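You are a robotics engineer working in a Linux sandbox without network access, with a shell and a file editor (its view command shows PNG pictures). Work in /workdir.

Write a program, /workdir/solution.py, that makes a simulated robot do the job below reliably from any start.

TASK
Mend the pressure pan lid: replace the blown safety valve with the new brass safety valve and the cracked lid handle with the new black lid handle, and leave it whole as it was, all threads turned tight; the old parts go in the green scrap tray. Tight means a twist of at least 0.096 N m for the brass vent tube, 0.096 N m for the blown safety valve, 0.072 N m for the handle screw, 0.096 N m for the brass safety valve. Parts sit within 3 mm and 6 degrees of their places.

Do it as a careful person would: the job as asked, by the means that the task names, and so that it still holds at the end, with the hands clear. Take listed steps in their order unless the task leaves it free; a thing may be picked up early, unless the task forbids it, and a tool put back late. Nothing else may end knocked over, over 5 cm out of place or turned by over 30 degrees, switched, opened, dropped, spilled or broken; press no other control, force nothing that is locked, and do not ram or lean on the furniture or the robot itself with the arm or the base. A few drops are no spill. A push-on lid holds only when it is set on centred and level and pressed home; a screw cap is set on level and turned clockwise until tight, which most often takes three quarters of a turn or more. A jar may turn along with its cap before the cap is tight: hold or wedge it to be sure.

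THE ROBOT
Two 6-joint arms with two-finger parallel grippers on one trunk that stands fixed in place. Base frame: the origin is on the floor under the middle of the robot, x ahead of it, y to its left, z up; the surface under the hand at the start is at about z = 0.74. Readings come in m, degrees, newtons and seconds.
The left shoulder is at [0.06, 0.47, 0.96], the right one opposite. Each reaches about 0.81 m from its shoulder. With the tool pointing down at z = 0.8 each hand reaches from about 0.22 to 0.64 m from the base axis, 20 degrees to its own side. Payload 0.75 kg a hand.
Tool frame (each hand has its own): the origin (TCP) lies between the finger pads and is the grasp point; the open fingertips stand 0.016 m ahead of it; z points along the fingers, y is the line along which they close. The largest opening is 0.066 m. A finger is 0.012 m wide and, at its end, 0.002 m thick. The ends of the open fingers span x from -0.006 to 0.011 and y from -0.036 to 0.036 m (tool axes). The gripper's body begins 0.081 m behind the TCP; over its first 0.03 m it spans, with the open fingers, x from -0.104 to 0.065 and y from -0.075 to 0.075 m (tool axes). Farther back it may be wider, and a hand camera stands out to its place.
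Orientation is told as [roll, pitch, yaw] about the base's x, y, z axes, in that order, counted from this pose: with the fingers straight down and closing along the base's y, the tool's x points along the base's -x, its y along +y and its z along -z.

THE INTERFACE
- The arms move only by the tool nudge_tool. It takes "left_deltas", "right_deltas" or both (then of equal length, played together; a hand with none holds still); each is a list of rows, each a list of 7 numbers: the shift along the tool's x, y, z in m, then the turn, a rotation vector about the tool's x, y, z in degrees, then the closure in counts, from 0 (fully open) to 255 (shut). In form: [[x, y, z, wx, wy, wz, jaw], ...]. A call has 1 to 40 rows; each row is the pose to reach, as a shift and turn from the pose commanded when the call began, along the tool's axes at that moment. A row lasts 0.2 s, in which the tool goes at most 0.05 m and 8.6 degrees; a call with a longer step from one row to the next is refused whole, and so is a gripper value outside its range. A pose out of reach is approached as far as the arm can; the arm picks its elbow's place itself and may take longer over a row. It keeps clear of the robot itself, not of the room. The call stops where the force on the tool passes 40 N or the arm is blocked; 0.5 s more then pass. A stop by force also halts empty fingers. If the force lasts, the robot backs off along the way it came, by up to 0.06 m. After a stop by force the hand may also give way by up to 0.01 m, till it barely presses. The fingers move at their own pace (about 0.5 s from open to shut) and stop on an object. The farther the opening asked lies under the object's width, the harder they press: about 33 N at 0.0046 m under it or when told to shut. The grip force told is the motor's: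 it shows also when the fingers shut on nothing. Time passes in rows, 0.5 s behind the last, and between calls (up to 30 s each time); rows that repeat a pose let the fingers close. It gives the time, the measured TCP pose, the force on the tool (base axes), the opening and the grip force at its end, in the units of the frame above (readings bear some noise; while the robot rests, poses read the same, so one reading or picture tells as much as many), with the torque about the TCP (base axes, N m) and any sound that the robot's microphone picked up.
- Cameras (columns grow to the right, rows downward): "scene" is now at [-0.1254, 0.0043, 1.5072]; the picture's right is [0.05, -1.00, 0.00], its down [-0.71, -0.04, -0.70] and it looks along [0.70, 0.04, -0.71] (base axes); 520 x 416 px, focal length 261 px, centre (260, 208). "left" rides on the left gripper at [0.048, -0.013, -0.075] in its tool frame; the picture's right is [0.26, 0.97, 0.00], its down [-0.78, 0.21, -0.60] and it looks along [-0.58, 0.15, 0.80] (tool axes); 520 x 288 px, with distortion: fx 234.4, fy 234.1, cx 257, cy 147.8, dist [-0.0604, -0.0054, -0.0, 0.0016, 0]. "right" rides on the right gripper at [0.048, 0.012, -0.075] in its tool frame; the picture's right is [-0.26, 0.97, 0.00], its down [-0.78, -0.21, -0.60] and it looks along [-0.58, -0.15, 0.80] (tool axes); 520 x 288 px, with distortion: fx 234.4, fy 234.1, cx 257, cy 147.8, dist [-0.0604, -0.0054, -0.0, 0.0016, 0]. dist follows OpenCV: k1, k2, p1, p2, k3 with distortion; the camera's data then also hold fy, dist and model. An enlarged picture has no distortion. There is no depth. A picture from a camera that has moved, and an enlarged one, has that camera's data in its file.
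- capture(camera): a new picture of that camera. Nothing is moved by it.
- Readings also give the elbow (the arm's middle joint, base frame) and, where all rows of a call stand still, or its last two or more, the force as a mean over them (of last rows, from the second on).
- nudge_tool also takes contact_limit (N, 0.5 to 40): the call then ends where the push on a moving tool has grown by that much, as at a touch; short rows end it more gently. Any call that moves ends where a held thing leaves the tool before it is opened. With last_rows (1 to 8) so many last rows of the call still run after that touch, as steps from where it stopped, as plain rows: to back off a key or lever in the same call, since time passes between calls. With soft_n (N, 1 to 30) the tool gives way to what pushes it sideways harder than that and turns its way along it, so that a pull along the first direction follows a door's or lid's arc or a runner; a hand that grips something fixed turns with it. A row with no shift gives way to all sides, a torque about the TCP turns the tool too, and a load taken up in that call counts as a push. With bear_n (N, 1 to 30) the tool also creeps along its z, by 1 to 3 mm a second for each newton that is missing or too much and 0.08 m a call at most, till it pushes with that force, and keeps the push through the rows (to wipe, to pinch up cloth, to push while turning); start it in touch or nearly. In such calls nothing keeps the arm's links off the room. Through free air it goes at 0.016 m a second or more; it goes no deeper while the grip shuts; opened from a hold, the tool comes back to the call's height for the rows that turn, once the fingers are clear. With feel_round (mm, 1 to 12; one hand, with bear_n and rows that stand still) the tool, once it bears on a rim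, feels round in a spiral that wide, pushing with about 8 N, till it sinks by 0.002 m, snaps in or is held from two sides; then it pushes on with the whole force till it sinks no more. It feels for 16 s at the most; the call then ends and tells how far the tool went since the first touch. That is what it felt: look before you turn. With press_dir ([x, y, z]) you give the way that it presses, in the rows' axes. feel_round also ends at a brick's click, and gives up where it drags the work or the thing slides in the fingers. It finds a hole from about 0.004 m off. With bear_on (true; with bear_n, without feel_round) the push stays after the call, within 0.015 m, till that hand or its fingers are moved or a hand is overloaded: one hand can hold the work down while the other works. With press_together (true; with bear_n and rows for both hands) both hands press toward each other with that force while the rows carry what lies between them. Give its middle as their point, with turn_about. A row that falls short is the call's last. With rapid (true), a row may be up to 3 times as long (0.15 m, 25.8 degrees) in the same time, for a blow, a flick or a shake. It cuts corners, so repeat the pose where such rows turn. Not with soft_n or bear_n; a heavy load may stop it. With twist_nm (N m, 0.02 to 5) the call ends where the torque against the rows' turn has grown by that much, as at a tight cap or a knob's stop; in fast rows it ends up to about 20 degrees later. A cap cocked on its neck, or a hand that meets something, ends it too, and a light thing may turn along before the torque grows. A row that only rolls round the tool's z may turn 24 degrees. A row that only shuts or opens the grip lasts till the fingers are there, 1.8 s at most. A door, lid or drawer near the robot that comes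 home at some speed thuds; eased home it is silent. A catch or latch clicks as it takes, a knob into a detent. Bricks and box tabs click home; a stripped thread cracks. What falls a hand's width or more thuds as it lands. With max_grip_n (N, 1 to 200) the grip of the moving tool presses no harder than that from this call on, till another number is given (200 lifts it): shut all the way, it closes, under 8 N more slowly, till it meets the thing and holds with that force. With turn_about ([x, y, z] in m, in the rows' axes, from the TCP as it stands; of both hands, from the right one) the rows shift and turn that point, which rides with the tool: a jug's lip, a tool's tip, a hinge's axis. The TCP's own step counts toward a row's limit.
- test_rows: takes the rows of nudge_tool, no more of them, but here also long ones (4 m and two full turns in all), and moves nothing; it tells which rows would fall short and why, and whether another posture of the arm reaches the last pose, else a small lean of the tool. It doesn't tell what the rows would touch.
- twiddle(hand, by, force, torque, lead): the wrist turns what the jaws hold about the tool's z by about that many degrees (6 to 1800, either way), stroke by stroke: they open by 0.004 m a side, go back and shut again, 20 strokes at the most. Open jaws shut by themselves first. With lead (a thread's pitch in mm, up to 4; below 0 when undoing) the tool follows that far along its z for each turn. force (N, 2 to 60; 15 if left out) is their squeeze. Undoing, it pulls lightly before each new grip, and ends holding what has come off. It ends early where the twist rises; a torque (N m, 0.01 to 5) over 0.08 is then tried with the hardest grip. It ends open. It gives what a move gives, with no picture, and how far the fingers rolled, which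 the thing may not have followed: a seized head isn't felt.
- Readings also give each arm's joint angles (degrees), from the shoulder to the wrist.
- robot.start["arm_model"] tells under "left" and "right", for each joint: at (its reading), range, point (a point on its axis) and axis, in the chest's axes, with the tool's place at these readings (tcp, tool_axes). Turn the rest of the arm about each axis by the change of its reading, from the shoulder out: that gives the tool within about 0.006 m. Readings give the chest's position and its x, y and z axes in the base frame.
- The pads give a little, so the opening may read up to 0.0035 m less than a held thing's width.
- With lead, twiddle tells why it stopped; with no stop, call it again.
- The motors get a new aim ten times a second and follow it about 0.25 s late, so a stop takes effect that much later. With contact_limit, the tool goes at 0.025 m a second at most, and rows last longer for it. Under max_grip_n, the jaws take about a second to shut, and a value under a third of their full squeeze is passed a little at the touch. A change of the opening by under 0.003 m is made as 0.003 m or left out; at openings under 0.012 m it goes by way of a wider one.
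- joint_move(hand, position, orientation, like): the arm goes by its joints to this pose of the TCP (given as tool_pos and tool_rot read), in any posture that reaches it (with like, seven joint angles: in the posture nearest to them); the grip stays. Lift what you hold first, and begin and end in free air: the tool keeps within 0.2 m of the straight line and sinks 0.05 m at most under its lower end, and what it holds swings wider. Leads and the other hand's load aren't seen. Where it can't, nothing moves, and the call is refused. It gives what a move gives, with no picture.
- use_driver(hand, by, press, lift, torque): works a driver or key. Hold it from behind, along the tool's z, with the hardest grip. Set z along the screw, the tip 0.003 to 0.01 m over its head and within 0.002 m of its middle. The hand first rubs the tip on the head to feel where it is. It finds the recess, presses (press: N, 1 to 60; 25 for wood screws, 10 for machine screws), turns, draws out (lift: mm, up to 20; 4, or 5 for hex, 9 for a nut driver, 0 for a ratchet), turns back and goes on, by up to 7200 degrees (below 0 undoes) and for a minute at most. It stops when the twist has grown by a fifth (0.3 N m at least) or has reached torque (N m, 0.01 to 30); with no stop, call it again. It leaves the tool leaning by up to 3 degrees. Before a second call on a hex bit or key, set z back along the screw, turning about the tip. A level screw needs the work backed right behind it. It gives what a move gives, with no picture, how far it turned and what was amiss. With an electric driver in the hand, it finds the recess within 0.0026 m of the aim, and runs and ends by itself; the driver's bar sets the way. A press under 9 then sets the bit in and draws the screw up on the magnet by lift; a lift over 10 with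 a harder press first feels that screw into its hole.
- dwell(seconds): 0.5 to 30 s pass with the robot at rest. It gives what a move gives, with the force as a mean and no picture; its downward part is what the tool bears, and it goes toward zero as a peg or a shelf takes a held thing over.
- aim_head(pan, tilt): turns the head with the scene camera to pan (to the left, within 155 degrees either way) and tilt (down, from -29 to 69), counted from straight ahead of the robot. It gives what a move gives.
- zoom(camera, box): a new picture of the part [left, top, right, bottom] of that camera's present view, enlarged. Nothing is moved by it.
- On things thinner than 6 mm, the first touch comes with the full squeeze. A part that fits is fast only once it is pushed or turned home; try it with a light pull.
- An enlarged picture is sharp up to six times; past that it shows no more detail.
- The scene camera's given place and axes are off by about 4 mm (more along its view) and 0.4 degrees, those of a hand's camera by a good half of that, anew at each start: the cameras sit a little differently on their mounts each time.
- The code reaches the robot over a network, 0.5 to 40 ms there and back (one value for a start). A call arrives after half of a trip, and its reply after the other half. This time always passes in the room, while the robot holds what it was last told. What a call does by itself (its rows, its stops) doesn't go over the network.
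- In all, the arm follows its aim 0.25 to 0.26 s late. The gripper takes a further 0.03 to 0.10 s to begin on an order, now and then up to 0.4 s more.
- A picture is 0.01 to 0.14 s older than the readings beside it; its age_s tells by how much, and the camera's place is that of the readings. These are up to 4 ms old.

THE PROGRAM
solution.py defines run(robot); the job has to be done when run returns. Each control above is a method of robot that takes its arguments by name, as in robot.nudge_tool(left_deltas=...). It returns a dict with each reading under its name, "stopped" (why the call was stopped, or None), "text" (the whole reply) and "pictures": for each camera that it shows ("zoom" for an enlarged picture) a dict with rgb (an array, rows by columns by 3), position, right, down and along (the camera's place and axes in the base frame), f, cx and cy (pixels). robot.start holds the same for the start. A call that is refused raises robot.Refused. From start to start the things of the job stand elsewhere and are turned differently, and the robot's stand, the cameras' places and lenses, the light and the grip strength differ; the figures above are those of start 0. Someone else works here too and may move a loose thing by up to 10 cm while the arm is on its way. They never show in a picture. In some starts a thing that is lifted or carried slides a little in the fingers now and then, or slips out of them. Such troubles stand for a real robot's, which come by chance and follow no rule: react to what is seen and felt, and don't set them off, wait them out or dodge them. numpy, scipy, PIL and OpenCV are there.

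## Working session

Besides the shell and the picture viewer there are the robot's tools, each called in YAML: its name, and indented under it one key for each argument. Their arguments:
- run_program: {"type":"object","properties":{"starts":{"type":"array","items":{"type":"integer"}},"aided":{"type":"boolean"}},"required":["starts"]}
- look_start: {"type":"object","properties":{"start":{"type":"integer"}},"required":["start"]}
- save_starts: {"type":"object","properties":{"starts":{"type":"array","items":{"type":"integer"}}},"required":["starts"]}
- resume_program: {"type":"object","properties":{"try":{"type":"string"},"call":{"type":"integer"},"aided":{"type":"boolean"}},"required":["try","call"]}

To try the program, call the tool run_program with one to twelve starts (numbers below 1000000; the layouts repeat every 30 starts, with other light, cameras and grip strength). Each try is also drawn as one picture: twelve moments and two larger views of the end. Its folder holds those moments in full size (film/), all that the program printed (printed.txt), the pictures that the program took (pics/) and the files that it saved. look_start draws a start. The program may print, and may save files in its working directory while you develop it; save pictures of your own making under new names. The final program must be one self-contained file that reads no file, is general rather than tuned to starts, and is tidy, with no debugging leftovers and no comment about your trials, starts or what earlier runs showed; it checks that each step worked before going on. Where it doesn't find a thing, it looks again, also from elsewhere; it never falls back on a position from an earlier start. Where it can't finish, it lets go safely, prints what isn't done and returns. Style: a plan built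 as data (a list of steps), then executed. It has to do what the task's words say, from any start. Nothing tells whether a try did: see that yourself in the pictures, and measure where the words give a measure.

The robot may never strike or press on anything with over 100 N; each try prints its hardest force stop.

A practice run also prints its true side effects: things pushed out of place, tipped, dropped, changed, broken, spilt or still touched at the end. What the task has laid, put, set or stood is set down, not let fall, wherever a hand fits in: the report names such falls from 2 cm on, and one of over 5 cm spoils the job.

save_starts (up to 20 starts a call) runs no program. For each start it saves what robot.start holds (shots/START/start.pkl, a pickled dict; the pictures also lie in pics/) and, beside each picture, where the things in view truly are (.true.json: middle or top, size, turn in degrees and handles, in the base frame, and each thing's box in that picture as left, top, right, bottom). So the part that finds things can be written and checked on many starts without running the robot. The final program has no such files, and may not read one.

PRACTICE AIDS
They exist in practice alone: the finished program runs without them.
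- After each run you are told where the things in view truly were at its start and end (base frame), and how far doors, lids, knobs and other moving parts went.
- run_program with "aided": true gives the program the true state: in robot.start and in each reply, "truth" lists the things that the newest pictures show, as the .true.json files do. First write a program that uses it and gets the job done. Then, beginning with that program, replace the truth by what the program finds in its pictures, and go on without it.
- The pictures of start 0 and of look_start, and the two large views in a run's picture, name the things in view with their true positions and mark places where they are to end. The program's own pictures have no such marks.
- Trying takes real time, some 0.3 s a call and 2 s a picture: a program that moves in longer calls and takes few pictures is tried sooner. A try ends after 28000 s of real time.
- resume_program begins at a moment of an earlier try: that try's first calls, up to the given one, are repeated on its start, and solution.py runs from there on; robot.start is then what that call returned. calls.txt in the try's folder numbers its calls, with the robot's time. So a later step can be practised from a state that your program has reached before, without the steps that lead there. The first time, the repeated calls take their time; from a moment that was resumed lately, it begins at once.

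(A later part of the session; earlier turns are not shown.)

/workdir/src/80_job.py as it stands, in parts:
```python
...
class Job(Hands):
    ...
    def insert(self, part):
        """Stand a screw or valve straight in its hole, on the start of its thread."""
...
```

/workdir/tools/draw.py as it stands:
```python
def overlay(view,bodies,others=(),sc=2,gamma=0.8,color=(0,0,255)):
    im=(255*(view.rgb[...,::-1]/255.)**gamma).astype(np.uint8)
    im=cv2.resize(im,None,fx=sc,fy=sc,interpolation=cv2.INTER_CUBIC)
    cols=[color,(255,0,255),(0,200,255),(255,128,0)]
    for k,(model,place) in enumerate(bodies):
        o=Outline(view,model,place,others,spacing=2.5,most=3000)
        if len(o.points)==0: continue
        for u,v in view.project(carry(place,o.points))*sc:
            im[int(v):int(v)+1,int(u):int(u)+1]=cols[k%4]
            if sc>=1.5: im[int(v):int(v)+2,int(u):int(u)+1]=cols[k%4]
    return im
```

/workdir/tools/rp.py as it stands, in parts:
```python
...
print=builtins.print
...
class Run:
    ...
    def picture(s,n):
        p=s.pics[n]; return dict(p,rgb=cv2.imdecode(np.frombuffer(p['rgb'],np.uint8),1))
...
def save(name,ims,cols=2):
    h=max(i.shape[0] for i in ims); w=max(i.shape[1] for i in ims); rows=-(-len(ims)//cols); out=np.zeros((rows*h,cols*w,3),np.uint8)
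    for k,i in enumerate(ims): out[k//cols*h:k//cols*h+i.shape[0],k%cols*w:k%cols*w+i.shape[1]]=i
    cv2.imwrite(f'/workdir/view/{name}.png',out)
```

```bash
cd /workdir; sed -n 385,425p runs/040_start67/log.txt | cut -c1-230; echo; sed -n 400,428p runs/040_start73/log.txt | cut -c1-230; echo; sed -n 476,505p runs/040_start62/log.txt | cut -c1-230
```

```text
#454     grip l 0.0233 23.8 0.0
#455     plumb off 1.8 F [ 3.3  0.3 -4.9]
#457   sight l repair tray 0.90 n566 w0 [-1.2  0.2 -0.   0.  -0.  -0. ] offs [-0.6 -0.2  0.2  1.7 -1.3 -2.3] at 400 345 y2.8 TRUE 395 344 760 y-90 t0 1.4s
#457   refit l outer screw 0.80 n232 w0 moved [-1.2 -0.6 -0.  -0.5 -0.9 -0. ] on repair tray [-31.1  -0.6  21.9] y-29 t0 TRUE 365 344 755 y112 t0
#457 STEP 7 lay the guard in the repair tray t 835.8 real 2052
#460    travel l 3 to [317.9   9.2 854.4] miss [ 0.7 -3.5  3.6 -0.8  0.2  0.5]
#462   sight l lid 0.81 n739 w0 [-0.2 -1.3 -0.8 -0.2 -0.1  1. ] offs [-0.6 -0.2  0.1  1.5 -1.3 -2.4] at 361 97 y-110.9 TRUE 356 87 760 y-113 t0 1.6s
#462   refit l guard 0.74 n542 w0 moved [ 0.3  0.1 -0.1 -1.2 -0.2 -1.7] on lid [ 0.2 -2.7 -0.4] y0 t1 TRUE 320 6 801 y-113 t0
#462  TAKE left guard cost 0.8 lean 8 open 48 tip [120.3   0.   56.7] q [ 60.  46.  66.   6.  65. 129.]
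#464    travel l 2 to [318.4 -15.7 844.9] miss [ 0.6 -0.3  1.4 -0.1 -0.4 -0.1]
#466   sight l lid 0.80 n759 w0 [ 0.1 -0.8  0.7 -0.2 -0.  -0.1] offs [-0.6 -0.1  0.1  1.4 -1.5 -2.3] at 361 97 y-111.0 TRUE 356 87 760 y-113 t0 0.9s
#466   refit l guard 0.82 n445 w0 moved [-0.7 -0.4 -0.3  0.5 -1.2  0.2] on lid [ 0.7 -2.9 -2.9] y1 t1 TRUE 320 6 801 y-113 t0
#469     settle 2 [0.  0.3 0.7 0.1 0.3 0.1]
#471   sight l lid 0.79 n612 w0 [-0.4 -0.  -0.2 -0.1 -0.1 -0.1] offs [-0.6 -0.1  0.1  1.3 -1.4 -2.2] at 361 97 y-111.1 TRUE 356 87 760 y-113 t0 1.1s
#471   refit l guard 0.85 n443 w0 moved [ 0.2  0.  -0.   0.1  0.5  0. ] on lid [ 0.4 -2.8 -2. ] y1 t1 TRUE 320 6 801 y-113 t0
#471     line_up 0 [  0.1   0.6 -21.3   0.4   0.1   0. ]
#472     plumb off 3.0 F [-1.9  3.6  3.1]
#479     line_up 7 [-0.   1.4 -6.2  0.8 -1.1  0. ]
#481     sink 2 left -0.6 xyz [316.2 -15.1 797.6] F [-4.6  7.8  1.1]
#482     grip l 0.0 32.9 32.6
#484   refit l guard 0.77 n367 w0 moved [-0.2 -0.5 -0.6 -1.  -0.3  2.1] on left [-129.4   -5.8   52.4] y2 t1 TRUE 318 7 823 y-115 t0
#484  PUT left guard repair tray [ 30.  90. -46.] -90 cost 0.5 lean 9 open 48 q [ 19.  29. 111.  13.  39. 105.]
#485 STOPPED stopped in row 3 (left hand): the held thing left the tool; the commanded pose is now the measured one
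#485 >>> Setback in 'lay the guard in the repair tray': the left arm stopped: stopped in row 3 (left hand): the held thing left the tool; the commanded pose is now the measured one
#486     bear 0 xyz [314.1 -14.9 845.4] F [-1.2  2.4 -1.8]
#487     plumb off -2.6 F [ 1.2 -2.  -4.2]
#488     grip l 0.0 0.0 24.1
#488   SET DOWN guard 3 None True
#488 SEARCH guard [([313.0, 4.0, 801.0], 0)]
#491    travel l 2 to [ 280.   549.9 1064. ] miss [-1.3 -2.1  0.4  0.4  0.8  0.5]
#499   guesses 494 [320.   2.] 1.26@335,13 1.17@334,5 1.02@364,48
#499   guesses 495 [ 320. -221.] 1.00@297,-125 1.00@277,-113 0.77@255,-137
#499   guesses 496 [543.   2.] 0.71@430,1 0.66@476,108 0.59@491,103
#499   guesses 497 [320. 225.] 1.01@348,283 1.01@288,219 0.92@236,252
#499   guesses 498 [ 543. -221.] 0.86@539,-231 0.78@563,-195 0.65@432,-206
#499   guesses 499 [543. 225.] 0.95@443,291 0.92@511,239 0.89@452,213
#501    travel l 2 to [335.2  13.4 836.7] miss [-1.4 -5.5  4.6 -0.9  0.  -0. ]
#502   sight l lid 0.56 n400 w0 [ 0.5  1.2 -0.2 -0.  -0.1  0.3] offs [-0.5 -0.1  0.1  1.2 -1.4 -2.1] at 362 96 y-110.8 TRUE 356 87 760 y-113 t0 1.7s
#503  identify guard [335.2  13.4 761.3] 0.00 TRUE [([313.0, 4.0, 801.0], 0)]
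#504    travel l 1 to [326.1  19.3 856.7] miss [ 0.7 -1.2  3.5 -0.6 -0.3 -0.3]
#505   sight l lid 0.54 n411 w0 [-0.3 -0.9 -0.2 -0.1 -0.1  0.2] offs [-0.5 -0.1 -0.1  1.1 -1.3 -2.3] at 362 97 y-110.8 TRUE 356 87 760 y-113 t0 1.0s

#472   sight l repair tray 0.90 n596 w0 [ 0.1  0.  -0.2  0.1  0.   0.1] offs [-0.5 -0.  -0.3 -0.1  1.8  0.4] at 449 421 y-4.7 TRUE 453 418 760 y-93 t0 0.9s
#472   refit l outer screw 0.80 n232 w0 moved [-0.3  0.9 -0.  -0.8 -0.5 -0. ] on repair tray [-30.2   0.9  22.1] y-28 t1 TRUE 423 421 755 y137 t0
#472 STEP 7 lay the guard in the repair tray t 819.4 real 2067
#474    travel l 2 to [364.6  32.9 854.3] miss [ 2.2 -2.   7.3 -1.3 -0.4  0.3]
#476   sight l lid 0.71 n966 w0 [ 4.6 -2.3  0.5  0.  -0.2  0.3] offs [-0.8  0.  -0.3 -0.3  1.9  0.4] at 413 125 y-118.5 TRUE 403 110 760 y-117 t0 2.6s
#476   refit l guard 0.80 n539 w0 moved [ 0.7  0.6 -0.9 -0.3 -0.2 -2.6] on lid [ 0.6  1.5 -1.2] y0 t0 TRUE 364 31 801 y-117 t0
#476  TAKE left guard cost 0.6 lean 0 open 48 tip [119.5   0.   57. ] q [ 57.  47.  64.   1.  67. 117.]
#477    travel l 1 to [356.7  19.2 842.5] miss [ 0.2 -2.3  4.2 -0.5 -0.   0.1]
#479   sight l lid 0.72 n740 w0 [-0.3  0.7  0.1 -0.   0.   0.5] offs [-0.8 -0.  -0.1 -0.3  1.8  0.1] at 413 125 y-118.3 TRUE 403 110 760 y-117 t0 0.9s
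#479   refit l guard 0.79 n445 w0 moved [-0.  -0.7  0.8 -0.3  0.3 -0.2] on lid [0.3 1.  0.2] y0 t0 TRUE 364 31 801 y-117 t0
#480     settle 0 [ 0.4 -0.7 -1.2 -0.2  0.  -0.1]
#482   sight l lid 0.77 n718 w0 [ 0.6  0.2  0.1 -0.   0.1 -0.3] offs [-0.8 -0.1  0.  -0.3  1.6  0.2] at 413 124 y-118.5 TRUE 403 110 760 y-117 t0 0.8s
#482   refit l guard 0.78 n424 w0 moved [-0.4 -0.1  0.2 -0.  -0.2  0.3] on lid [0.1 0.2 0. ] y0 t0 TRUE 364 31 801 y-117 t0
#483     line_up 1 [  0.3   0.6 -20.8   0.1   0.1  -0.1]
#484     plumb off -1.4 F [-6.9  8.5  0. ]
#489     line_up 5 [ 0.   0.3 -1.2 -0.6 -0.1 -0.1]
#490     sink 1 left -0.4 xyz [355.5  19.2 797.1] F [-2.4  5.   1.5]
#491     grip l 0.0 32.8 32.5
#493   refit l guard 0.81 n321 w0 moved [-1.8 -0.2  1.   0.2 -0.8  2.3] on left [-121.    -6.    73.7] y2 t1 TRUE 361 35 821 y-119 t1
#494 STOPPED stopped in row 3 (left hand): the held thing left the tool; the commanded pose is now the measured one
#494 >>> Setback in 'lay the guard in the repair tray': the left arm stopped: stopped in row 3 (left hand): the held thing left the tool; the commanded pose is now the measured one
#495     bear 0 xyz [352.9  23.4 844.1] F [-3.6  5.6 -1.5]
#496     plumb off -2.8 F [ 3.7 -5.9 -3.9]
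#497     grip l 0.0 0.0 25.2
#497   SET DOWN guard 3 None True
#497 SEARCH guard [([359.0, 33.0, 801.0], 0)]
#500    travel l 2 to [ 280.1  550.  1064. ] miss [-0.2 -2.1 -0.5  0.9  1.1  0. ]
#508   guesses 503 [360.9  38.2] 1.22@375,48 1.10@373,41 1.03@358,9
#508   guesses 504 [ 360.9 -184.8] 1.03@301,-77 0.88@254,-270 0.87@323,-87

#583    travel l 1 to [ 279.8  550.  1064. ] miss [ 2.5 -0.  -0.2  0.3  0.6  0.1]
#585    travel r 4 to [349.2  15.1 870.8] miss [-1.1  3.6  3.6  0.9  0.5  0.1]
#587   sight r lid 0.50 n681 w0 [16.5  5.7 -1.   0.6 -1.3  1. ] offs [ 0.2  0.4 -0.3  0.5 -1.4  0.2] at 424 133 y-121.7 TRUE 415 122 760 y-122 t0 9.3s
#587   refit r cracked handle 0.81 n416 w0 moved [-1.8 -3.6 -0.7 -0.8 -0.5 -2.5] on lid [-1.3  2.8 -1.7] y-3 t0 TRUE 343 11 769 y-124 t0
#587  TAKE right cracked handle cost 0.7 lean 7 open 44 tip [171.3   0.   35.9] q [60. 43. 77. -0. 55.  5.]
#588    travel r 1 to [328.   -6.8 821.5] miss [ 0.2 -0.7  0.2 -0.1  0.   0. ]
#590   sight r lid 0.61 n379 w0 [-2.   1.7 -1.7 -0.  -0.1 -0.2] offs [ 0.3 -0.2  0.5  0.5 -1.7  0.2] at 424 133 y-121.7 TRUE 415 122 760 y-122 t0 0.6s
#590   refit r cracked handle 0.87 n472 w0 moved [1.  0.4 0.1 0.6 0.2 0.1] on lid [-0.5  3.5 -1.1] y-3 t0 TRUE 343 11 769 y-124 t0
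#592     settle 1 [-0.6 -1.  -1.   0.3  0.1  0.1]
#594   sight r lid 0.59 n391 w0 [-0.5  0.  -0.3 -0.1  0.   0.1] offs [ 0.4 -0.2  0.5  0.4 -1.7  0.4] at 424 133 y-121.7 TRUE 415 122 760 y-122 t0 1.2s
#594   refit r cracked handle 0.88 n502 w0 moved [ 0.1 -0.2  0.3 -0.1  0.1 -0.1] on lid [-0.5  3.4 -0.6] y-3 t0 TRUE 343 11 769 y-124 t0
#594     line_up 0 [ -0.5  -0.6 -21.6   0.5   0.2   0.2]
#595     plumb off -0.6 F [ 0.3 -1.3  2.7]
#602     line_up 7 [-0.5 -0.  -1.8  1.  -0.  -0.1]
#604     sink 2 left 0.1 xyz [328.1  -7.9 776.1] F [-2.9 -4.2  2.3]
#605     grip r 0.0 29.6 32.7
#607   refit r cracked handle 0.88 n306 w0 moved [ 0.1 -0.1 -0.5  0.4 -0.1  0. ] on right [-165.7   -0.5   70.8] y0 t0 TRUE 343 11 791 y-124 t1
#607  PUT right cracked handle scrap tray [130.   20.8 -47.2] 180 cost 0.3 lean 6 open 45 q [34. 37. 90.  2. 59. 23.]
#609 STOPPED stopped in row 1 (right hand): the held thing left the tool; the commanded pose is now the measured one
#609 >>> Setback in 'lay the cracked handle in the scrap tray': the right arm stopped: stopped in row 1 (right hand): the held thing left the tool; the commanded pose is now the measured one
#610     bear 0 xyz [332.4 -17.9 809.4] F [-0.7 -1.6 -0.6]
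#611     plumb off -0.9 F [ 4.3  5.8 -4.4]
#612     grip r 0.0 0.0 22.9
#612   SET DOWN cracked handle 3 None True
#613     bear 0 xyz [332.9 -17.9 820.3] F [ 0.6  1.2 -0.9]
#614     grip r 0.014 14.0 0.1
#615     plumb off -1.8 F [ 3.1  4.9 -3.8]
#615 SEARCH cracked handle [([251.0, 69.0, 764.0], 171)]
#618    travel r 2 to [ 279.8 -549.8 1064. ] miss [-0.4 -1.5  0.1 -0.6  1.   0. ]
#620    travel l 5 to [362.4  40.8 847.8] miss [-1.2 -2.1  1.6 -0.7  0.3 -0.3]
```

```bash
cd /workdir; grep -H 'left the tool\|slipped out\|shifted in' runs/0[23]*/log.txt runs/040*/log.txt | grep '>>>' | cut -c1-200
```

```text
runs/029_start2/log.txt:#468 >>> Setback in 'lay the guard in the repair tray': the guard has slipped out of the fingers
runs/029_start7/log.txt:#843 >>> Setback in 'stand the new valve in its hole': the new valve has slipped out of the fingers
runs/030_start31/log.txt:#488 >>> Setback in 'lay the guard in the repair tray': the left arm stopped: stopped in row 8 (left hand): the held thing left the tool; the commanded pose is now the measure
runs/030_start32/log.txt:#465 >>> Setback in 'lay the guard in the repair tray': the guard has slipped out of the fingers
runs/030_start37/log.txt:#690 >>> Setback in 'stand the new valve in its hole': the new valve has slipped out of the fingers
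runs/030_start41/log.txt:#489 >>> Setback in 'lay the guard in the repair tray': the left arm stopped: stopped in row 11 (left hand): the held thing left the tool; the commanded pose is now the measur
runs/030_start41/log.txt:#903 >>> Setback in 'put the new handle on': the new handle has slipped out of the fingers
runs/039_start65/log.txt:#998 >>> Setback in 'put the guard on': the left arm stopped: stopped in row 6 (left hand): the held thing left the tool; the commanded pose is now the measured one
runs/039_start94/log.txt:#927 >>> Setback in 'put the guard on': the left arm stopped: stopped in row 11 (left hand): the held thing left the tool; the commanded pose is now the measured one
runs/040_start60/log.txt:#437 >>> Setback in 'stand the outer screw in the rack': the held thing left the tool (injected)
runs/040_start61/log.txt:#993 >>> Setback in 'stand the inner screw in its hole': the held thing left the tool (injected)
runs/040_start62/log.txt:#609 >>> Setback in 'lay the cracked handle in the scrap tray': the right arm stopped: stopped in row 1 (right hand): the held thing left the tool; the commanded pose is now t
runs/040_start64/log.txt:#687 >>> Setback in 'stand the new valve in its hole': the held thing left the tool (injected)
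runs/040_start67/log.txt:#485 >>> Setback in 'lay the guard in the repair tray': the left arm stopped: stopped in row 3 (left hand): the held thing left the tool; the commanded pose is now the measure
runs/040_start69/log.txt:#546 >>> Setback in 'lay the cracked handle in the scrap tray': the held thing left the tool (injected)
runs/040_start72/log.txt:#874 >>> Setback in 'put the new handle on': the held thing left the tool (injected)
runs/040_start73/log.txt:#494 >>> Setback in 'lay the guard in the repair tray': the left arm stopped: stopped in row 3 (left hand): the held thing left the tool; the commanded pose is now the measure
runs/040_start78/log.txt:#359 >>> Setback in 'stand the inner screw in the rack': the held thing left the tool (injected)
```

```bash
cd /workdir; sed -n 503,590p runs/040_start62/log.txt | cut -c1-200 | grep -v 'travel\|sight' | head -60; sed -n 150,230p exp/dev.py; cat exp/watch.py | head -60; ls runs/040_start62 runs/040_start62/film
```

```text
#615 SEARCH cracked handle [([251.0, 69.0, 764.0], 171)]
#622   refit l cracked handle 0.22 n629 w0 moved [ 0.  0. -0. -0.  0.  0.] on lid [-0.5  3.4 -0.6] y-3 t0 TRUE 251 69 764 y-123 t171
#622   is_at cracked handle lid False
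#633   guesses 628 [369.5  28.2] 0.93@310,155 0.88@471,-117 0.84@259,180
#633   guesses 629 [680.4  28.2] 0.80@811,-102 0.66@525,-107 0.65@719,-93
#633   guesses 630 [ 369.5 -282.7] 0.88@259,-220 0.87@259,-297 0.86@259,-134
#633   guesses 631 [369.5 339.2] 0.83@255,424 0.81@427,276 0.79@359,280
#633   guesses 632 [ 680.4 -282.7] 0.72@719,-137 0.70@516,-139 0.65@527,-320
#633   guesses 633 [680.4 339.2] 0.73@532,493 0.66@525,276 0.61@622,431
#636  identify cracked handle [369.5  28.2 779. ] 0.00 TRUE [([251.0, 69.0, 764.0], 171)]
#638  identify cracked handle [292.5  28.2 779. ] 0.00 TRUE [([251.0, 69.0, 764.0], 171)]
#640  identify cracked handle [369.5 -48.8 779. ] 0.00 TRUE [([251.0, 69.0, 764.0], 171)]
#643  identify cracked handle [369.5 105.2 795. ] 0.00 TRUE [([251.0, 69.0, 764.0], 171)]
#645  identify cracked handle [446.5  28.2 779. ] 0.00 TRUE [([251.0, 69.0, 764.0], 171)]
#647  identify cracked handle [292.5 -48.8 779. ] 0.00 TRUE [([251.0, 69.0, 764.0], 171)]
#649  identify cracked handle [292.5 105.2 779. ] 0.00 TRUE [([251.0, 69.0, 764.0], 171)]
#651  identify cracked handle [446.5 -48.8 779. ] 0.00 TRUE [([251.0, 69.0, 764.0], 171)]
#654  identify cracked handle [446.5 105.2 795. ] 0.00 TRUE [([251.0, 69.0, 764.0], 171)]
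#656   guesses 656 [369.5  28.2] 0.85@331,-124 0.77@455,-117 0.76@288,128
#660  identify cracked handle [310.7 155.7 750.1] 0.00 TRUE [([251.0, 69.0, 764.0], 171)]
#664  identify cracked handle [ 369.5 -125.8  779. ] 0.00 TRUE [([251.0, 69.0, 764.0], 171)]
#669  identify cracked handle [369.5 182.2 795. ] 0.00 TRUE [([251.0, 69.0, 764.0], 171)]
#671  identify cracked handle [523.5  28.2 779. ] 0.00 TRUE [([251.0, 69.0, 764.0], 171)]
#676  identify cracked handle [ 292.5 -125.8  779. ] 0.00 TRUE [([251.0, 69.0, 764.0], 171)]
#679  identify cracked handle [292.5 182.2 779. ] 0.00 TRUE [([251.0, 69.0, 764.0], 171)]
#683  identify cracked handle [ 446.5 -125.8  779. ] 0.00 TRUE [([251.0, 69.0, 764.0], 171)]
#687   guesses 687 [680.4  28.2] 0.66@534,-56 0.59@609,-122 0.56@614,-70
#691  identify cracked handle [ 331.3 -124.7  757.2] 0.00 TRUE [([251.0, 69.0, 764.0], 171)]
#693  identify cracked handle [ 471.4 -117.4  757.2] 0.00 TRUE [([251.0, 69.0, 764.0], 171)]
#697  identify cracked handle [446.5 182.2 795. ] 0.00 TRUE [([251.0, 69.0, 764.0], 171)]
#699  identify cracked handle [523.5 -48.8 779. ] 0.00 TRUE [([251.0, 69.0, 764.0], 171)]
#701  identify cracked handle [523.5 105.2 779. ] 0.00 TRUE [([251.0, 69.0, 764.0], 171)]
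#706  identify cracked handle [ 523.5 -125.8  779. ] 0.00 TRUE [([251.0, 69.0, 764.0], 171)]
#710  identify cracked handle [523.5 182.2 779. ] 0.00 TRUE [([251.0, 69.0, 764.0], 171)]
#714  identify cracked handle [ 369.5 -202.7  781. ] 0.00 TRUE [([251.0, 69.0, 764.0], 171)]
#716   guesses 716 [ 369.5 -282.7] 0.92@387,-302 0.86@431,-129 0.79@302,-245
#718  identify cracked handle [ 431.6 -129.9  757.2] 0.00 TRUE [([251.0, 69.0, 764.0], 171)]
    job=JOB[0]=Job(robot)
    if SAVED: BASE[0]=restore(job,SAVED['state'])['call']
    try:
        extra(job)
        left=execute(job,[traced(i,s) for i,s in enumerate(PLAN)][FIRST[0]:])
        leave(job)
        print('left:',[s.text for s in left][:1],'real',round(_time.time()-T0))
    except Halt: print('halted; real',round(_time.time()-T0))
    except Exception: P(traceback.format_exc()); print('CRASH',traceback.format_exc()[-200:])
    finally: STATES['end']=state(job); dump()
def extra(job): pass

# ---- finder logging and drop tests
_locate=Finder.locate
def _lc(s,b):
    FITS.clear(); _locate(s,b); P('located',b.name,b.seat[:3,3]*1e3,'y%.1f'%yaw_of(b.seat),np.round(np.array(FITS)*100),true_of(b))
Finder.locate=_lc
logged(Finder,'map_table',lambda s,o,n:('edges',(s.edges*1e3).round().tolist()))
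logged(Finder,'guesses',lambda s,o,n,view,thing,postures,middle,half:('  guesses',view.id,middle[:2]*1e3,' '.join('%.2f@%d,%d'%(a,*(p[:2]*1e3)) for a,p in sorted(o,key=lambda g:-g[0])[:3])))
_ident=Finder.identify
def _id(s,t,point):
    LOOKS.append(dict(n=N(),f='identify',state=state(s),thing=t.name,point=point)); FITS.clear(); ok=_ident(s,t,point)
    P(' identify',t.name,point*1e3,'%.2f'%ok.score,*((carry(ok.place,t.kind.middle)*1e3,'t%d'%angle_between(ok.place[:3,2],UP)) if ok.score else ()),'TRUE',[(np.round(np.array(v['centre'])*1e3).tolist(),v['tilt']) for v in TRUTH.get(TRUE_NAME[t.name],(0,[]))[1]]); return ok
Finder.identify=_id
_search=Finder.search
def _se(s,t):
    P('SEARCH',t.name,[ (np.round(np.array(v['centre'])*1e3).tolist(),v['tilt']) for v in TRUTH.get(TRUE_NAME[t.name],(0,[]))[1]]); _search(s,t); P('FOUND',t.name,ref(t.holder),carry(t.place,t.kind.middle)*1e3,'t%d'%angle_between(t.place[:3,2],UP))
Finder.search=_se
logged(Fitting,'learn',lambda s,o,n:('  learnt',s.error*1e3,'height %.1f'%(s.height*1e3)))
logged(Fitting,'sink',lambda s,o,n,height,spare=0.0:('  sunk to %.1f'%(s.height*1e3),'aside',(carry(s.arm.place,s.foot)-s.point(0))[:2]*1e3,'holes',(s.holes()[:,:2]*1e3).round(1).tolist()))
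logged(Hands,'plug',lambda s,o,n,way:('  PLUGGED',way.thing.name,n,'%.1f'%(way.height*1e3)))
logged(Finder,'is_at',lambda s,o,n,thing,holder,seat:('  is_at',thing.name,ref(holder),o))
logged(Arm,'meets_body',lambda s,o,n,joints:('    meets_body',o))
runs/040_start62:
calls.pkl
calls.txt
film
film.png
log.txt
pics
pics.pkl
printed.txt
solution.py

runs/040_start62/film:
00_0s.png
01_92s.png
02_258s.png
03_531s.png
04_917s.png
05_1376s.png
06_1927s.png
07_2440s.png
08_3004s.png
09_3279s.png
10_3770s.png
11_4446s.png
```

```bash
cd /workdir; cat src/30_models.py; cat src/20_vision.py
```

```text
# ---------------------------------------------------------------- the things, in mm
# Every part of the lid is drawn where it sits on the whole lid: origin on the table under the lid's
# middle, x along the handle. Screws and valves have their origin under the middle of the head.

def sections(*cuts):
    return [(x, side * y, z) for x, y, heights in cuts for side in (-1, 1) for z in heights]


def pair(corners, opening, **options):
    return [Solid([(x, side * (opening / MM / 2 + y), z) for x, y, z in corners], **options) for side in (-1, 1)]


def basin(half_x, half_y, corner, wall, top, chamfer=0):
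    """A tray: its outline, its floor and its four walls."""
    outline = [p for x in (-1, 1) for y in (-1, 1) for z, inset in ((0, chamfer), (2 * chamfer, 0), (top, 0))
               for p in circle(corner - inset, z, x * (half_x - corner), y * (half_y - corner), 24)]
    return ([Solid(outline, fold=60, blocks=False), box(-half_x + 3, half_x - 3, half_y - 3, 0, 4, weight=0)]
            + [box(side * half_x, side * (half_x - wall), half_y - corner / 2, 0, top, weight=0) for side in (-1, 1)]
            + [box(corner / 2 - half_x, half_x - corner / 2, wall / 2, 0, top, side * (half_y - wall / 2), weight=0)
               for side in (-1, 1)])


FINGER_END = [(-1.7, -0.07, 16), (8.34, -0.07, 16), (-1.7, 1.5, 16), (8.34, 1.5, 16)]
FINGER_TIP = FINGER_END + [(-12.2, 2.8, -14), (13, 2.8, -14), (-4, 19, -14), (14.2, 14.8, -14)]
FINGER = FINGER_END + [(-30.4, 7.8, -66), (21.1, 7.8, -66), (-8, 49.3, -66), (24.4, 37.8, -66)]
KNUCKLE = [(x, y, z) for y in (9, 27) for x, z in ((15, -24.5), (21.5, -39), (27.7, -51), (12, -70), (0, -70))]
FINGER_POINTS = np.vstack([samples(pair(FINGER_TIP, 0)[1:], 3.5 * MM),
                           samples(pair(FINGER, 0)[1:] + pair(KNUCKLE, 0)[1:], 12 * MM)])
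BODY_POINTS = MM * np.array([(x, y, -74) for x in np.linspace(-110, 70, 10) for y in np.linspace(-80, 80, 7)]
                            + [(x, y, -115) for x in (-110, 70) for y in np.linspace(-80, 80, 7)]
                            + [(x, y, -57) for x in (45, 70) for y in (-35, 0, 35)])
TIP = np.array([0.0, 0.0, 16 * MM])


def fingers(opening):
    return pair(FINGER_TIP, opening, fold=180)


def hand(opening):
    return pair(FINGER, opening, weight=0) + pair(KNUCKLE, opening, weight=0)


def hand_points(opening):
    finger = FINGER_POINTS + (0, opening / 2, 0)
    return np.vstack([finger, finger * (1, -1, 1), BODY_POINTS])


SWAY = 0.03 * np.maximum(TIP[2] - 0.02 - hand_points(0.0)[:, 2], 0.0)

SCREW = [lathe([(4.55, 0), (4.55, 2.8), (3.68, 4)]), Ring(0, 0, 4, 2.78),
         lathe([(2, -18), (2.5, -17.3), (2.5, 0)], fold=60, weight=2)]
VALVE = [lathe([(10.35, 0), (10.35, 10.9)], n=6), lathe([(4.45, 10.9), (4.45, 12)]), lathe([(3.9, -7), (3.9, 0)])]
GUARD = [box(77, 121, 13, 50, 52), box(121, 123, 16.8, 50, 72)] + [Ring(x, 0, 52, 3.33) for x in (86, 110)]
HANDLE = [box(74, 124, 15, 36, 50),
          rounded(sections((36, 9.24, (53.2, 54.4)), (71.1, 11.94, (53.2, 54.4))), 3),
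          rounded(sections((127.5, 10.7, (36.1, 46)), (160.6, 8.07, (36.1, 46))), 4),
          rounded(sections((160.6, 8.07, (36.1, 46)), (242, 11.4, (36.1, 46)), (247.4, 9.25, (36.1, 46)),
                           (250.9, 5.7, (36.1, 46))), 4),
          rounded(sections((235.9, 7.55, (3, 36)), (245.2, 7.55, (3, 36))), 3)]
HANDLE += [Ring(x, 0, 50, 3.16) for x in (86, 110)]
LID_RADIUS = 98.3
LID = [lathe([(LID_RADIUS, 0), (LID_RADIUS, 17.9)], n=96), lathe([(88.05, 20.3), (75.1, 26.6)], n=96),
       lathe([(11, 26.7), (9.5, 36.4)]), lathe([(10.5, 28.7), (9.53, 36.4)], 46), Ring(46, 0, 36.4, 4.4),
       box(75.4, 121.8, 13.55, 21, 36),
       lathe([(14.67, 46.7), (14.67, 67.85), (7.8, 71.4)]), lathe([(7.8, 71.4), (7.8, 80.7)])]
LID += [part for x in (86, 110) for part in (lathe([(4.82, 36), (4.82, 39.8), (4, 41.45)], x), Ring(x, 0, 41.45, 2.6))]
STUDS, STUD_THREAD = 5.4 * MM, 2.65 * MM
RACK_TOP, RACK_HOLES = 19.0, ((-30.3, 3.1), (-70.4, 3.1), (-115.5, 4.45))
TRAY = basin(160, 110, 17, 5, 12.5) + [box(-134, -12.3, 13, 4, RACK_TOP), box(-66.3, -50.6, 19.5, 4, 40, 65.5)]
TRAY += [Ring(x, 0, RACK_TOP, radius, weight=2) for x, radius in RACK_HOLES]
SCRAP = basin(149.3, 79.2, 14, 4, 29, 2)
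DRIVER = moved([lathe([(10, -101), (15.5, -95), (16, -55), (14, -30), (10.5, -17)], n=24, fold=180),
                lathe([(10.5, -17), (11, -5), (7, 0)], n=24, fold=180), lathe([(2.5, 0), (2.5, 102)], n=12, fold=180)],
               pose((0, 0, 13 * MM), turn((0, 93.4, 0))))


# ---------------------------------------------------------------- pictures and edge fitting

GOOD, PLAIN, FAIR = 0.55, 0.5, 0.35
score_of, cost_of = attrgetter("score"), attrgetter("cost")


class View:
    """One picture with the pose of its camera in the frame that the models are placed in."""

    def __init__(self, picture, camera=None):
        self.rgb = np.asarray(picture["rgb"])
        self.height, self.width = self.rgb.shape[:2]
        axes = np.array([picture["right"], picture["down"], picture["along"]], float).T
        u, _, v = np.linalg.svd(axes)
        self.camera = pose(picture["position"], u @ v) if camera is None else camera
        self.focal = np.array([picture["f"], picture.get("fy") or picture["f"]], float)
        self.centre = np.array([picture["cx"], picture["cy"]], float)
        dist = picture.get("dist")
        self.dist = np.zeros(5) if dist is None else np.asarray(dist, float)
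        self.smooth = cv2.GaussianBlur(self.rgb.astype(np.float32), (0, 0), 0.8)

    @property
    def eye(self):
        return self.camera[:3, 3]

    def bend(self, xy):
        k1, k2, p1, p2, k3 = self.dist
        x, y = xy[..., 0], xy[..., 1]
        r2 = np.minimum(x * x + y * y, 3.0)
        gain = 1 + r2 * (k1 + r2 * (k2 + r2 * k3))
        return np.stack([x * gain + 2 * p1 * x * y + p2 * (r2 + 2 * x * x),
                         y * gain + p1 * (r2 + 2 * y * y) + 2 * p2 * x * y], -1)

    def project(self, points):
        local = (np.asarray(points, float) - self.eye) @ self.camera[:3, :3]
        return self.bend(local[..., :2] / np.maximum(local[..., 2:], 1e-4)) * self.focal + self.centre

    def rays(self, pixels):
        seen = (np.asarray(pixels, float) - self.centre) / self.focal
        xy = seen.copy()
        for _ in range(8):
            xy += seen - self.bend(xy)
        return np.concatenate([xy, np.ones_like(xy[..., :1])], -1) @ self.camera[:3, :3].T

    def at_height(self, pixels, z):
        rays = self.rays(pixels)
        return self.eye + rays * (z - self.eye[2]) / np.minimum(rays[..., 2:], -1e-6)

    def scale(self, point):
        """Pixels per metre at a point."""
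        return self.focal[0] / max((point - self.eye) @ self.camera[:3, 2], 0.01)

    def inside(self, pixels, margin=0.0):
        return ((pixels > margin) & (pixels < np.array([self.width, self.height]) - margin)).all(-1)

    def from_above(self, middle, half, grain):
        """The same picture as a camera here that looks straight down shows it, round a point."""
        focal, size = (self.eye[2] - middle[2]) / grain, int(2 * half / grain)
        centre = size / 2 + (middle - self.eye)[[1, 0]] / grain
        data = dict(position=self.eye, right=(0, -1, 0), down=(-1, 0, 0), along=-UP,
                    f=focal, cx=centre[0], cy=centre[1])
        grid = np.stack(np.meshgrid(np.arange(size), np.arange(size)), -1) + 0.5
        points = View(dict(data, rgb=self.rgb)).at_height(grid, middle[2])
        return View(dict(data, rgb=self.read(self.rgb, self.project(points))))

    def read(self, image, pixels):
        where = (np.asarray(pixels) - 0.5).astype(np.float32)
        return cv2.remap(image, where[..., 0], where[..., 1], cv2.INTER_LINEAR, borderMode=cv2.BORDER_REPLICATE)


class Outline:
    """Points on those edges of a placed model that a view shows, in the model's frame."""

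    def __init__(self, view, model, place, others=(), spacing=4.0, most=700):
        eye = carry(inv(place), view.eye)
        starts, ends, weights = [], [], []
        for part in model:
            if part.weight > 0:
                a, b = part.edges(eye)
                starts.append(a), ends.append(b), weights.append(np.full(len(a), part.weight))
        starts, ends, weights = (np.concatenate(x) for x in (starts, ends, weights))
        a, b = view.project(carry(place, starts)), view.project(carry(place, ends))
        size = np.array([view.width, view.height])
        outside = (np.maximum(a, b) < 0).any(1) | (np.minimum(a, b) > size).any(1)
        lengths = np.where(outside, 0.0, np.minimum(np.linalg.norm(b - a, axis=1), 2000.0))
        total = np.cumsum(lengths)
        marks = np.arange(0.5, total[-1] if len(total) else 0.0, max(spacing, lengths.sum() / (2 * most)))
        edge = np.searchsorted(total, marks)
        along = (1 - (total[edge] - marks) / lengths[edge])[:, None]
        points = starts[edge] + along * (ends - starts)[edge]
        keep = view.inside(view.project(carry(place, points)), 3)
        keep &= ~hidden(view.eye, carry(place, points), [(model, place)], -0.12 * MM)
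        for other, where, margin in others:
            keep &= ~hidden(view.eye, carry(place, points), [(other, where)], margin)
        self.view = view
        self.points, self.weights = points[keep], weights[edge][keep]
        self.tangents = unit((ends - starts)[edge][keep])

    def in_picture(self, place):
        pixels = self.view.project(carry(place, self.points))
        along = unit(self.view.project(carry(place, self.points + 1e-4 * self.tangents)) - pixels)
        return pixels, along, along[:, ::-1] * (1, -1)

    def evidence(self, place):
        """For each point, how clearly an edge there stands out from the picture's grain."""
        pixels, along, across = self.in_picture(place)
        line = pixels[:, None] + across[:, None] * np.arange(-10, 11)[:, None]
        tone = tone_of(sum(self.view.read(self.view.smooth, line + 1.5 * k * along[:, None]) for k in range(-2, 3)) / 5)
        strength = np.sqrt(((tone[:, 2:] - tone[:, :-2]) ** 2).mean(2))
        return np.clip((strength[:, 8:11].max(1) - 0.012) / (2 * np.median(strength, axis=1) + 0.008) - 0.5, 0, 1)

    def match(self, place, spread):
        """For each point the likeliest edge near it: where it is, its normal and how clear it is."""
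        reach = int(np.clip(2.5 * spread, 3, 40)) + 2
        pixels, along, across = self.in_picture(place)
        line = pixels[:, None] + across[:, None] * np.arange(-reach - 1, reach + 2)[:, None]
        colour = sum(self.view.read(self.view.smooth, line + step * along[:, None]) for step in (-1.5, 0, 1.5)) / 3
        strength, steep = (np.sqrt(((x[:, 2:] - x[:, :-2]) ** 2).mean(2)) for x in (tone_of(colour), colour))
        strength *= self.view.inside(line[:, 1:-1], 1)
        mid, before, after = strength[:, 3:-3], strength[:, 2:-4], strength[:, 4:-2]
        clear = np.clip(mid - 0.025, 0, None) / (mid + 0.06) * (mid >= before) * (mid > after)
        best = (clear * np.exp(-0.5 * (np.arange(3 - reach, reach - 2) / spread) ** 2)).argmax(1)
        rows, top = np.arange(len(pixels)), best + 3
        for _ in range(2):
            top = top - 1 + np.stack([steep[rows, top + k] for k in (-1, 0, 1)]).argmax(0)
        before, mid, after = (steep[rows, top + k] for k in (-1, 0, 1))
        offsets = top - reach + np.clip(0.5 * (after - before) / np.maximum(2 * mid - before - after, 1e-6), -0.5, 0.5)
        return pixels + across * offsets[:, None], across, clear[rows, best]


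def tone_of(colour):
    return np.log(colour + 22)


def tinted(colour, tint):
    """Which colours lie within a tint: the ranges of its warmth, its greenness and its brightness."""
    red, green, blue = np.moveaxis(np.log(colour + 8), -1, 0)
    traits = np.stack([red - blue, green - (red + blue) / 2, colour.mean(-1)], -1)
    return ((traits > np.min(tint, 1)) & (traits < np.max(tint, 1))).all(-1)


def hidden(eye, points, bodies, margin):
    out = np.zeros(len(points), bool)
    for model, place in bodies:
        back = inv(place)
        local_eye, local = carry(back, eye), carry(back, points)
        for part in model:
            if part.blocks and len(points):
                out |= part.hides(local_eye, local, margin)
    return out


Rider = namedtuple("Rider", "model seat expected doubt about")
Fit = namedtuple("Fit", "place score count doubt seats", defaults=(0.0, 0, None, ()))


def doubts(shift_by, turn_by, axes=np.eye(3)):
    """The covariance of a place that is unsure along (m) and round (degrees) three axes."""
    both = np.kron(np.eye(2), axes)
    return both @ np.diag(np.r_[np.broadcast_to(shift_by, 3), np.broadcast_to(turn_by, 3)] ** 2 + 1e-12) @ both.T


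def fit(views, model, place, doubt, about=(0, 0, 0), others=(), start=2.0 * MM, expected=None, riders=()):
    """Slide a model onto its edges, and with it the `riders` that have some play on it. `doubt` is how far it
    may stray from `expected`, along and round its own axes at the point `about`; `start` is how far off its
    edges may be at first. The score is the share of the edges that the pictures confirm."""
    bodies = [Rider(model, place, place if expected is None else expected, doubt, np.asarray(about, float)), *riders]
    seats, slack = [body.seat for body in bodies], np.linalg.cholesky(block_diag(*(body.doubt for body in bodies)))
    for step, share in enumerate((1, 1, 0.7, 0.5, 0.35, 0.25, 0.15, 0.1, 0.05, 0, 0)):
        places = [seats[0]] + [seats[0] @ seat for seat in seats[1:]]
        if step % 4 == 0:
            near = [(body.model, where, 0.0) for body, where in zip(bodies, places)]
            outlines = [(k, Outline(view, body.model or view.model, places[k], [*others, *near[:k], *near[k + 1:]]))
                        for view in views for k, body in enumerate(bodies)]
            outlines = [(k, outline) for k, outline in outlines if len(outline.points) > 3]
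        if not outlines:
            return Fit(place)
        rows = []
        for k, outline in outlines:
            view, points = outline.view, carry(places[k], outline.points)
            scale, pixels = view.scale(carry(places[0], about)), view.project(points)
            spread = max(share * start * scale, 1.0, 0.2 * MM * scale)
            goal, across, clear = outline.match(places[k], spread)
            pull = ((view.project(points + 1e-5 * np.eye(3)[:, None]) - pixels) * across).sum(2).T / 1e-5
            slope = np.zeros((len(points), len(bodies), 2, 3))
            for j in {0, k}:
                lever = points - carry(places[j], bodies[j].about)
                slope[:, j] = np.stack([pull, np.radians(np.cross(lever, pull))], 1) @ places[j][:3, :3]
            worth = min(0.15, 50 / sum(len(other.points) for _, other in outlines if other.view is view))
            rows.append((slope.reshape(len(points), -1), ((goal - pixels) * across).sum(1), clear * outline.weights,
                         outline.weights, np.full(len(points), spread), np.full(len(points), worth)))
        slope, miss, weight, full, spread, worth = (np.concatenate(column) for column in zip(*rows))
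        strayed = np.concatenate([twist_of(inv(body.expected) @ seat, body.about) for body, seat in zip(bodies, seats)])
        move, scaled = np.zeros(len(slack)), slope @ slack
        for _ in range(4):
            trust = worth * weight / (spread ** 2 * 0.5 + (miss - slope @ move) ** 2)
            left = np.linalg.inv(scaled.T @ (scaled * trust[:, None]) + np.eye(len(slack)))
            move = slack @ left @ (scaled.T @ (trust * miss) - np.linalg.solve(slack, strayed))
        seats = [seat @ twist(part, body.about) for body, seat, part in zip(bodies, seats, move.reshape(-1, 6))]
    score = (np.minimum(weight * 2, full) * (np.abs(miss - slope @ move) < 1.2 * spread)).sum() / full.sum()
    return Fit(seats[0], float(score), len(miss), (slack @ left @ slack.T)[:6, :6], seats[1:])


def responses(view, shrink):
    """For eight directions, how clearly an edge runs across each at every pixel of the shrunk picture."""
    small = cv2.resize(tone_of(view.smooth), None, fx=1 / shrink, fy=1 / shrink, interpolation=cv2.INTER_AREA)
    gx, gy = (cv2.Sobel(small, cv2.CV_32F, dx, 1 - dx) / 4 for dx in (1, 0))
    xx, xy, yy = (gx * gx).mean(2), (gx * gy).mean(2), (gy * gy).mean(2)
    strength = np.sqrt(xx + yy)
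    clear = np.clip(strength - 0.02, 0, None) / (strength + 0.07)
    maps = []
    for a in np.arange(8) * np.pi / 8:
        share = (xx * np.cos(a) ** 2 + xy * np.sin(2 * a) + yy * np.sin(a) ** 2) / (xx + yy + 1e-9)
        maps.append((clear * (share ** 3 - 0.3)).astype(np.float32))
    return maps


def seek(view, model, places, reach, about=(0, 0, 0), others=(), grain=0.8 * MM, keep=3, level=False, apart=0.0,
         patch=None):
    """Slide the outline of each trial place across the picture by up to `reach`, at its distance or else
    `level`. Gives the best scores with their places, which lie `apart` from each other or stem from different
    trials. A `patch` is points inside the model and a mask of where the picture has their colour."""
    scale = view.scale(carry(places[0], about))
    shrink = max(1, int(round(grain * scale)))
    span = int(np.ceil(reach * scale / shrink))
    maps = responses(view, shrink)
    if patch:
        maps.append(cv2.resize(patch[1].astype(np.float32), maps[0].shape[::-1], interpolation=cv2.INTER_AREA))
    maps = [np.pad(m, span + 1) for m in maps]
    found, blot = [], max(2, int(apart * scale / shrink))
    for place in places:
        outline = Outline(view, model, place, others, spacing=max(3.0, 1.5 * shrink), most=250)
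        if len(outline.points) < 8:
            continue
        pixels, _, across = outline.in_picture(place)
        bins = np.round(np.arctan2(across[:, 1], across[:, 0]) * 8 / np.pi).astype(int) % 8
        marks = list(zip(pixels, bins, outline.weights / outline.weights.sum()))
        if patch:
            inner = view.project(carry(place, patch[0]))
            marks += [(pixel, 8, 0.25 / len(inner)) for pixel in inner[view.inside(inner, 1)]]
        total = np.zeros((2 * span + 1,) * 2, np.float32)
        for pixel, k, weight in marks:
            u, v = (pixel / shrink).astype(int) + 1
            total += weight * maps[k][v:v + 2 * span + 1, u:u + 2 * span + 1]
        for _ in range(keep if apart or len(places) < 12 else 1):
            v, u = np.unravel_index(total.argmax(), total.shape)
            point = carry(place, about)
            pixel = view.project(point) + (np.array([u, v]) - span) * shrink
            there = (view.at_height(pixel, point[2]) if level
                     else view.eye + view.rays(pixel) * view.focal[0] / view.scale(point))
            found.append((float(total[v, u]), pose(there - point) @ place))
            total[max(v - blot, 0):v + blot + 1, max(u - blot, 0):u + blot + 1] = -1
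    best = []
    for score, place in sorted(found, key=lambda f: -f[0]):
        point = carry(place, about)
        if len(best) < keep and all(np.linalg.norm(point - carry(other, about)) >= apart for _, other in best):
            best.append((score, place))
    return best


def find(views, model, place, doubt, about, others, riders=()):
    """Seek a model as far round a place as the doubt allows, then fit it."""
    spread = np.sqrt(np.diag(doubt))
    whole = model + [part for rider in riders for part in moved(rider.model, rider.seat)]
    reach = max(min(3 * spread[:3].max(), 35 * MM), 2 * spread[:3].max(), 3 * MM)
    shown = views[0].height / views[0].scale(carry(place, about))
    size = min(max(np.abs(part.points - about).max() for part in whole), shown / 2)
    grain = max(reach / 14, np.radians(spread[3:].max()) * size / 12, 0.3 * MM)
    pitch = np.degrees(2.5 * grain / size)
    turns = np.array(list(product(*(range(-steps, steps + 1) for steps in (2.5 * spread[3:] / pitch).astype(int)))))
    turns = turns if len(turns) < 150 else turns[np.count_nonzero(turns, axis=1) < 2]
    trials = [place @ twist(np.r_[0, 0, 0, pitch * steps], about) for steps in turns]
    peaks = [start for _, start in seek(views[0], whole, trials, reach, about, others, grain, keep=2)]
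    starts = [(start, 4 * grain) for start in [place] + peaks[:1]] + [(start, 1.7 * grain) for start in peaks]
    return max((fit(views, model, start, doubt, about, others, min(off, 0.15 * size), place, riders)
                for start, off in starts), key=score_of)


def find_any(views, model, place, guesses, about, others, riders=()):
    """`find` with ever wider doubts, till the fit is good. Gives the best fit and which doubt led to it."""
    fits = []
    for doubt in guesses:
        fits.append(find(views, model, place, doubt, about, others, riders))
        if fits[-1].score > GOOD:
            break
    which = int(np.argmax([seen.score - 0.04 * k for k, seen in enumerate(fits)]))
    return fits[which], which
```

```bash
cd /workdir; cat > /tmp/w/s1.py <<'E'
import sys; sys.path.insert(0,'/workdir/tools')
from rp import *
R=Run('040_start62')
print([ (n,p['cam']) for n,p in R.pics.items() if 615<n<665])
ims=[R.picture(n)['rgb'][...,::-1] for n in (627,628,638,649,656,660) if n in R.pics]
save('pv',[cv2.resize(i,None,fx=1.2,fy=1.2) for i in ims],3)
E
python3 /tmp/w/s1.py
```

```text
[(621, 'left'), (622, 'left'), (627, 'scene'), (628, 'scene'), (629, 'scene'), (630, 'scene'), (631, 'scene'), (632, 'scene'), (633, 'scene'), (636, 'left'), (638, 'left'), (640, 'left'), (642, 'left'), (643, 'left'), (645, 'left'), (647, 'left'), (649, 'left'), (651, 'left'), (653, 'left'), (654, 'left'), (656, 'left'), (658, 'left'), (660, 'left'), (664, 'right')]
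```

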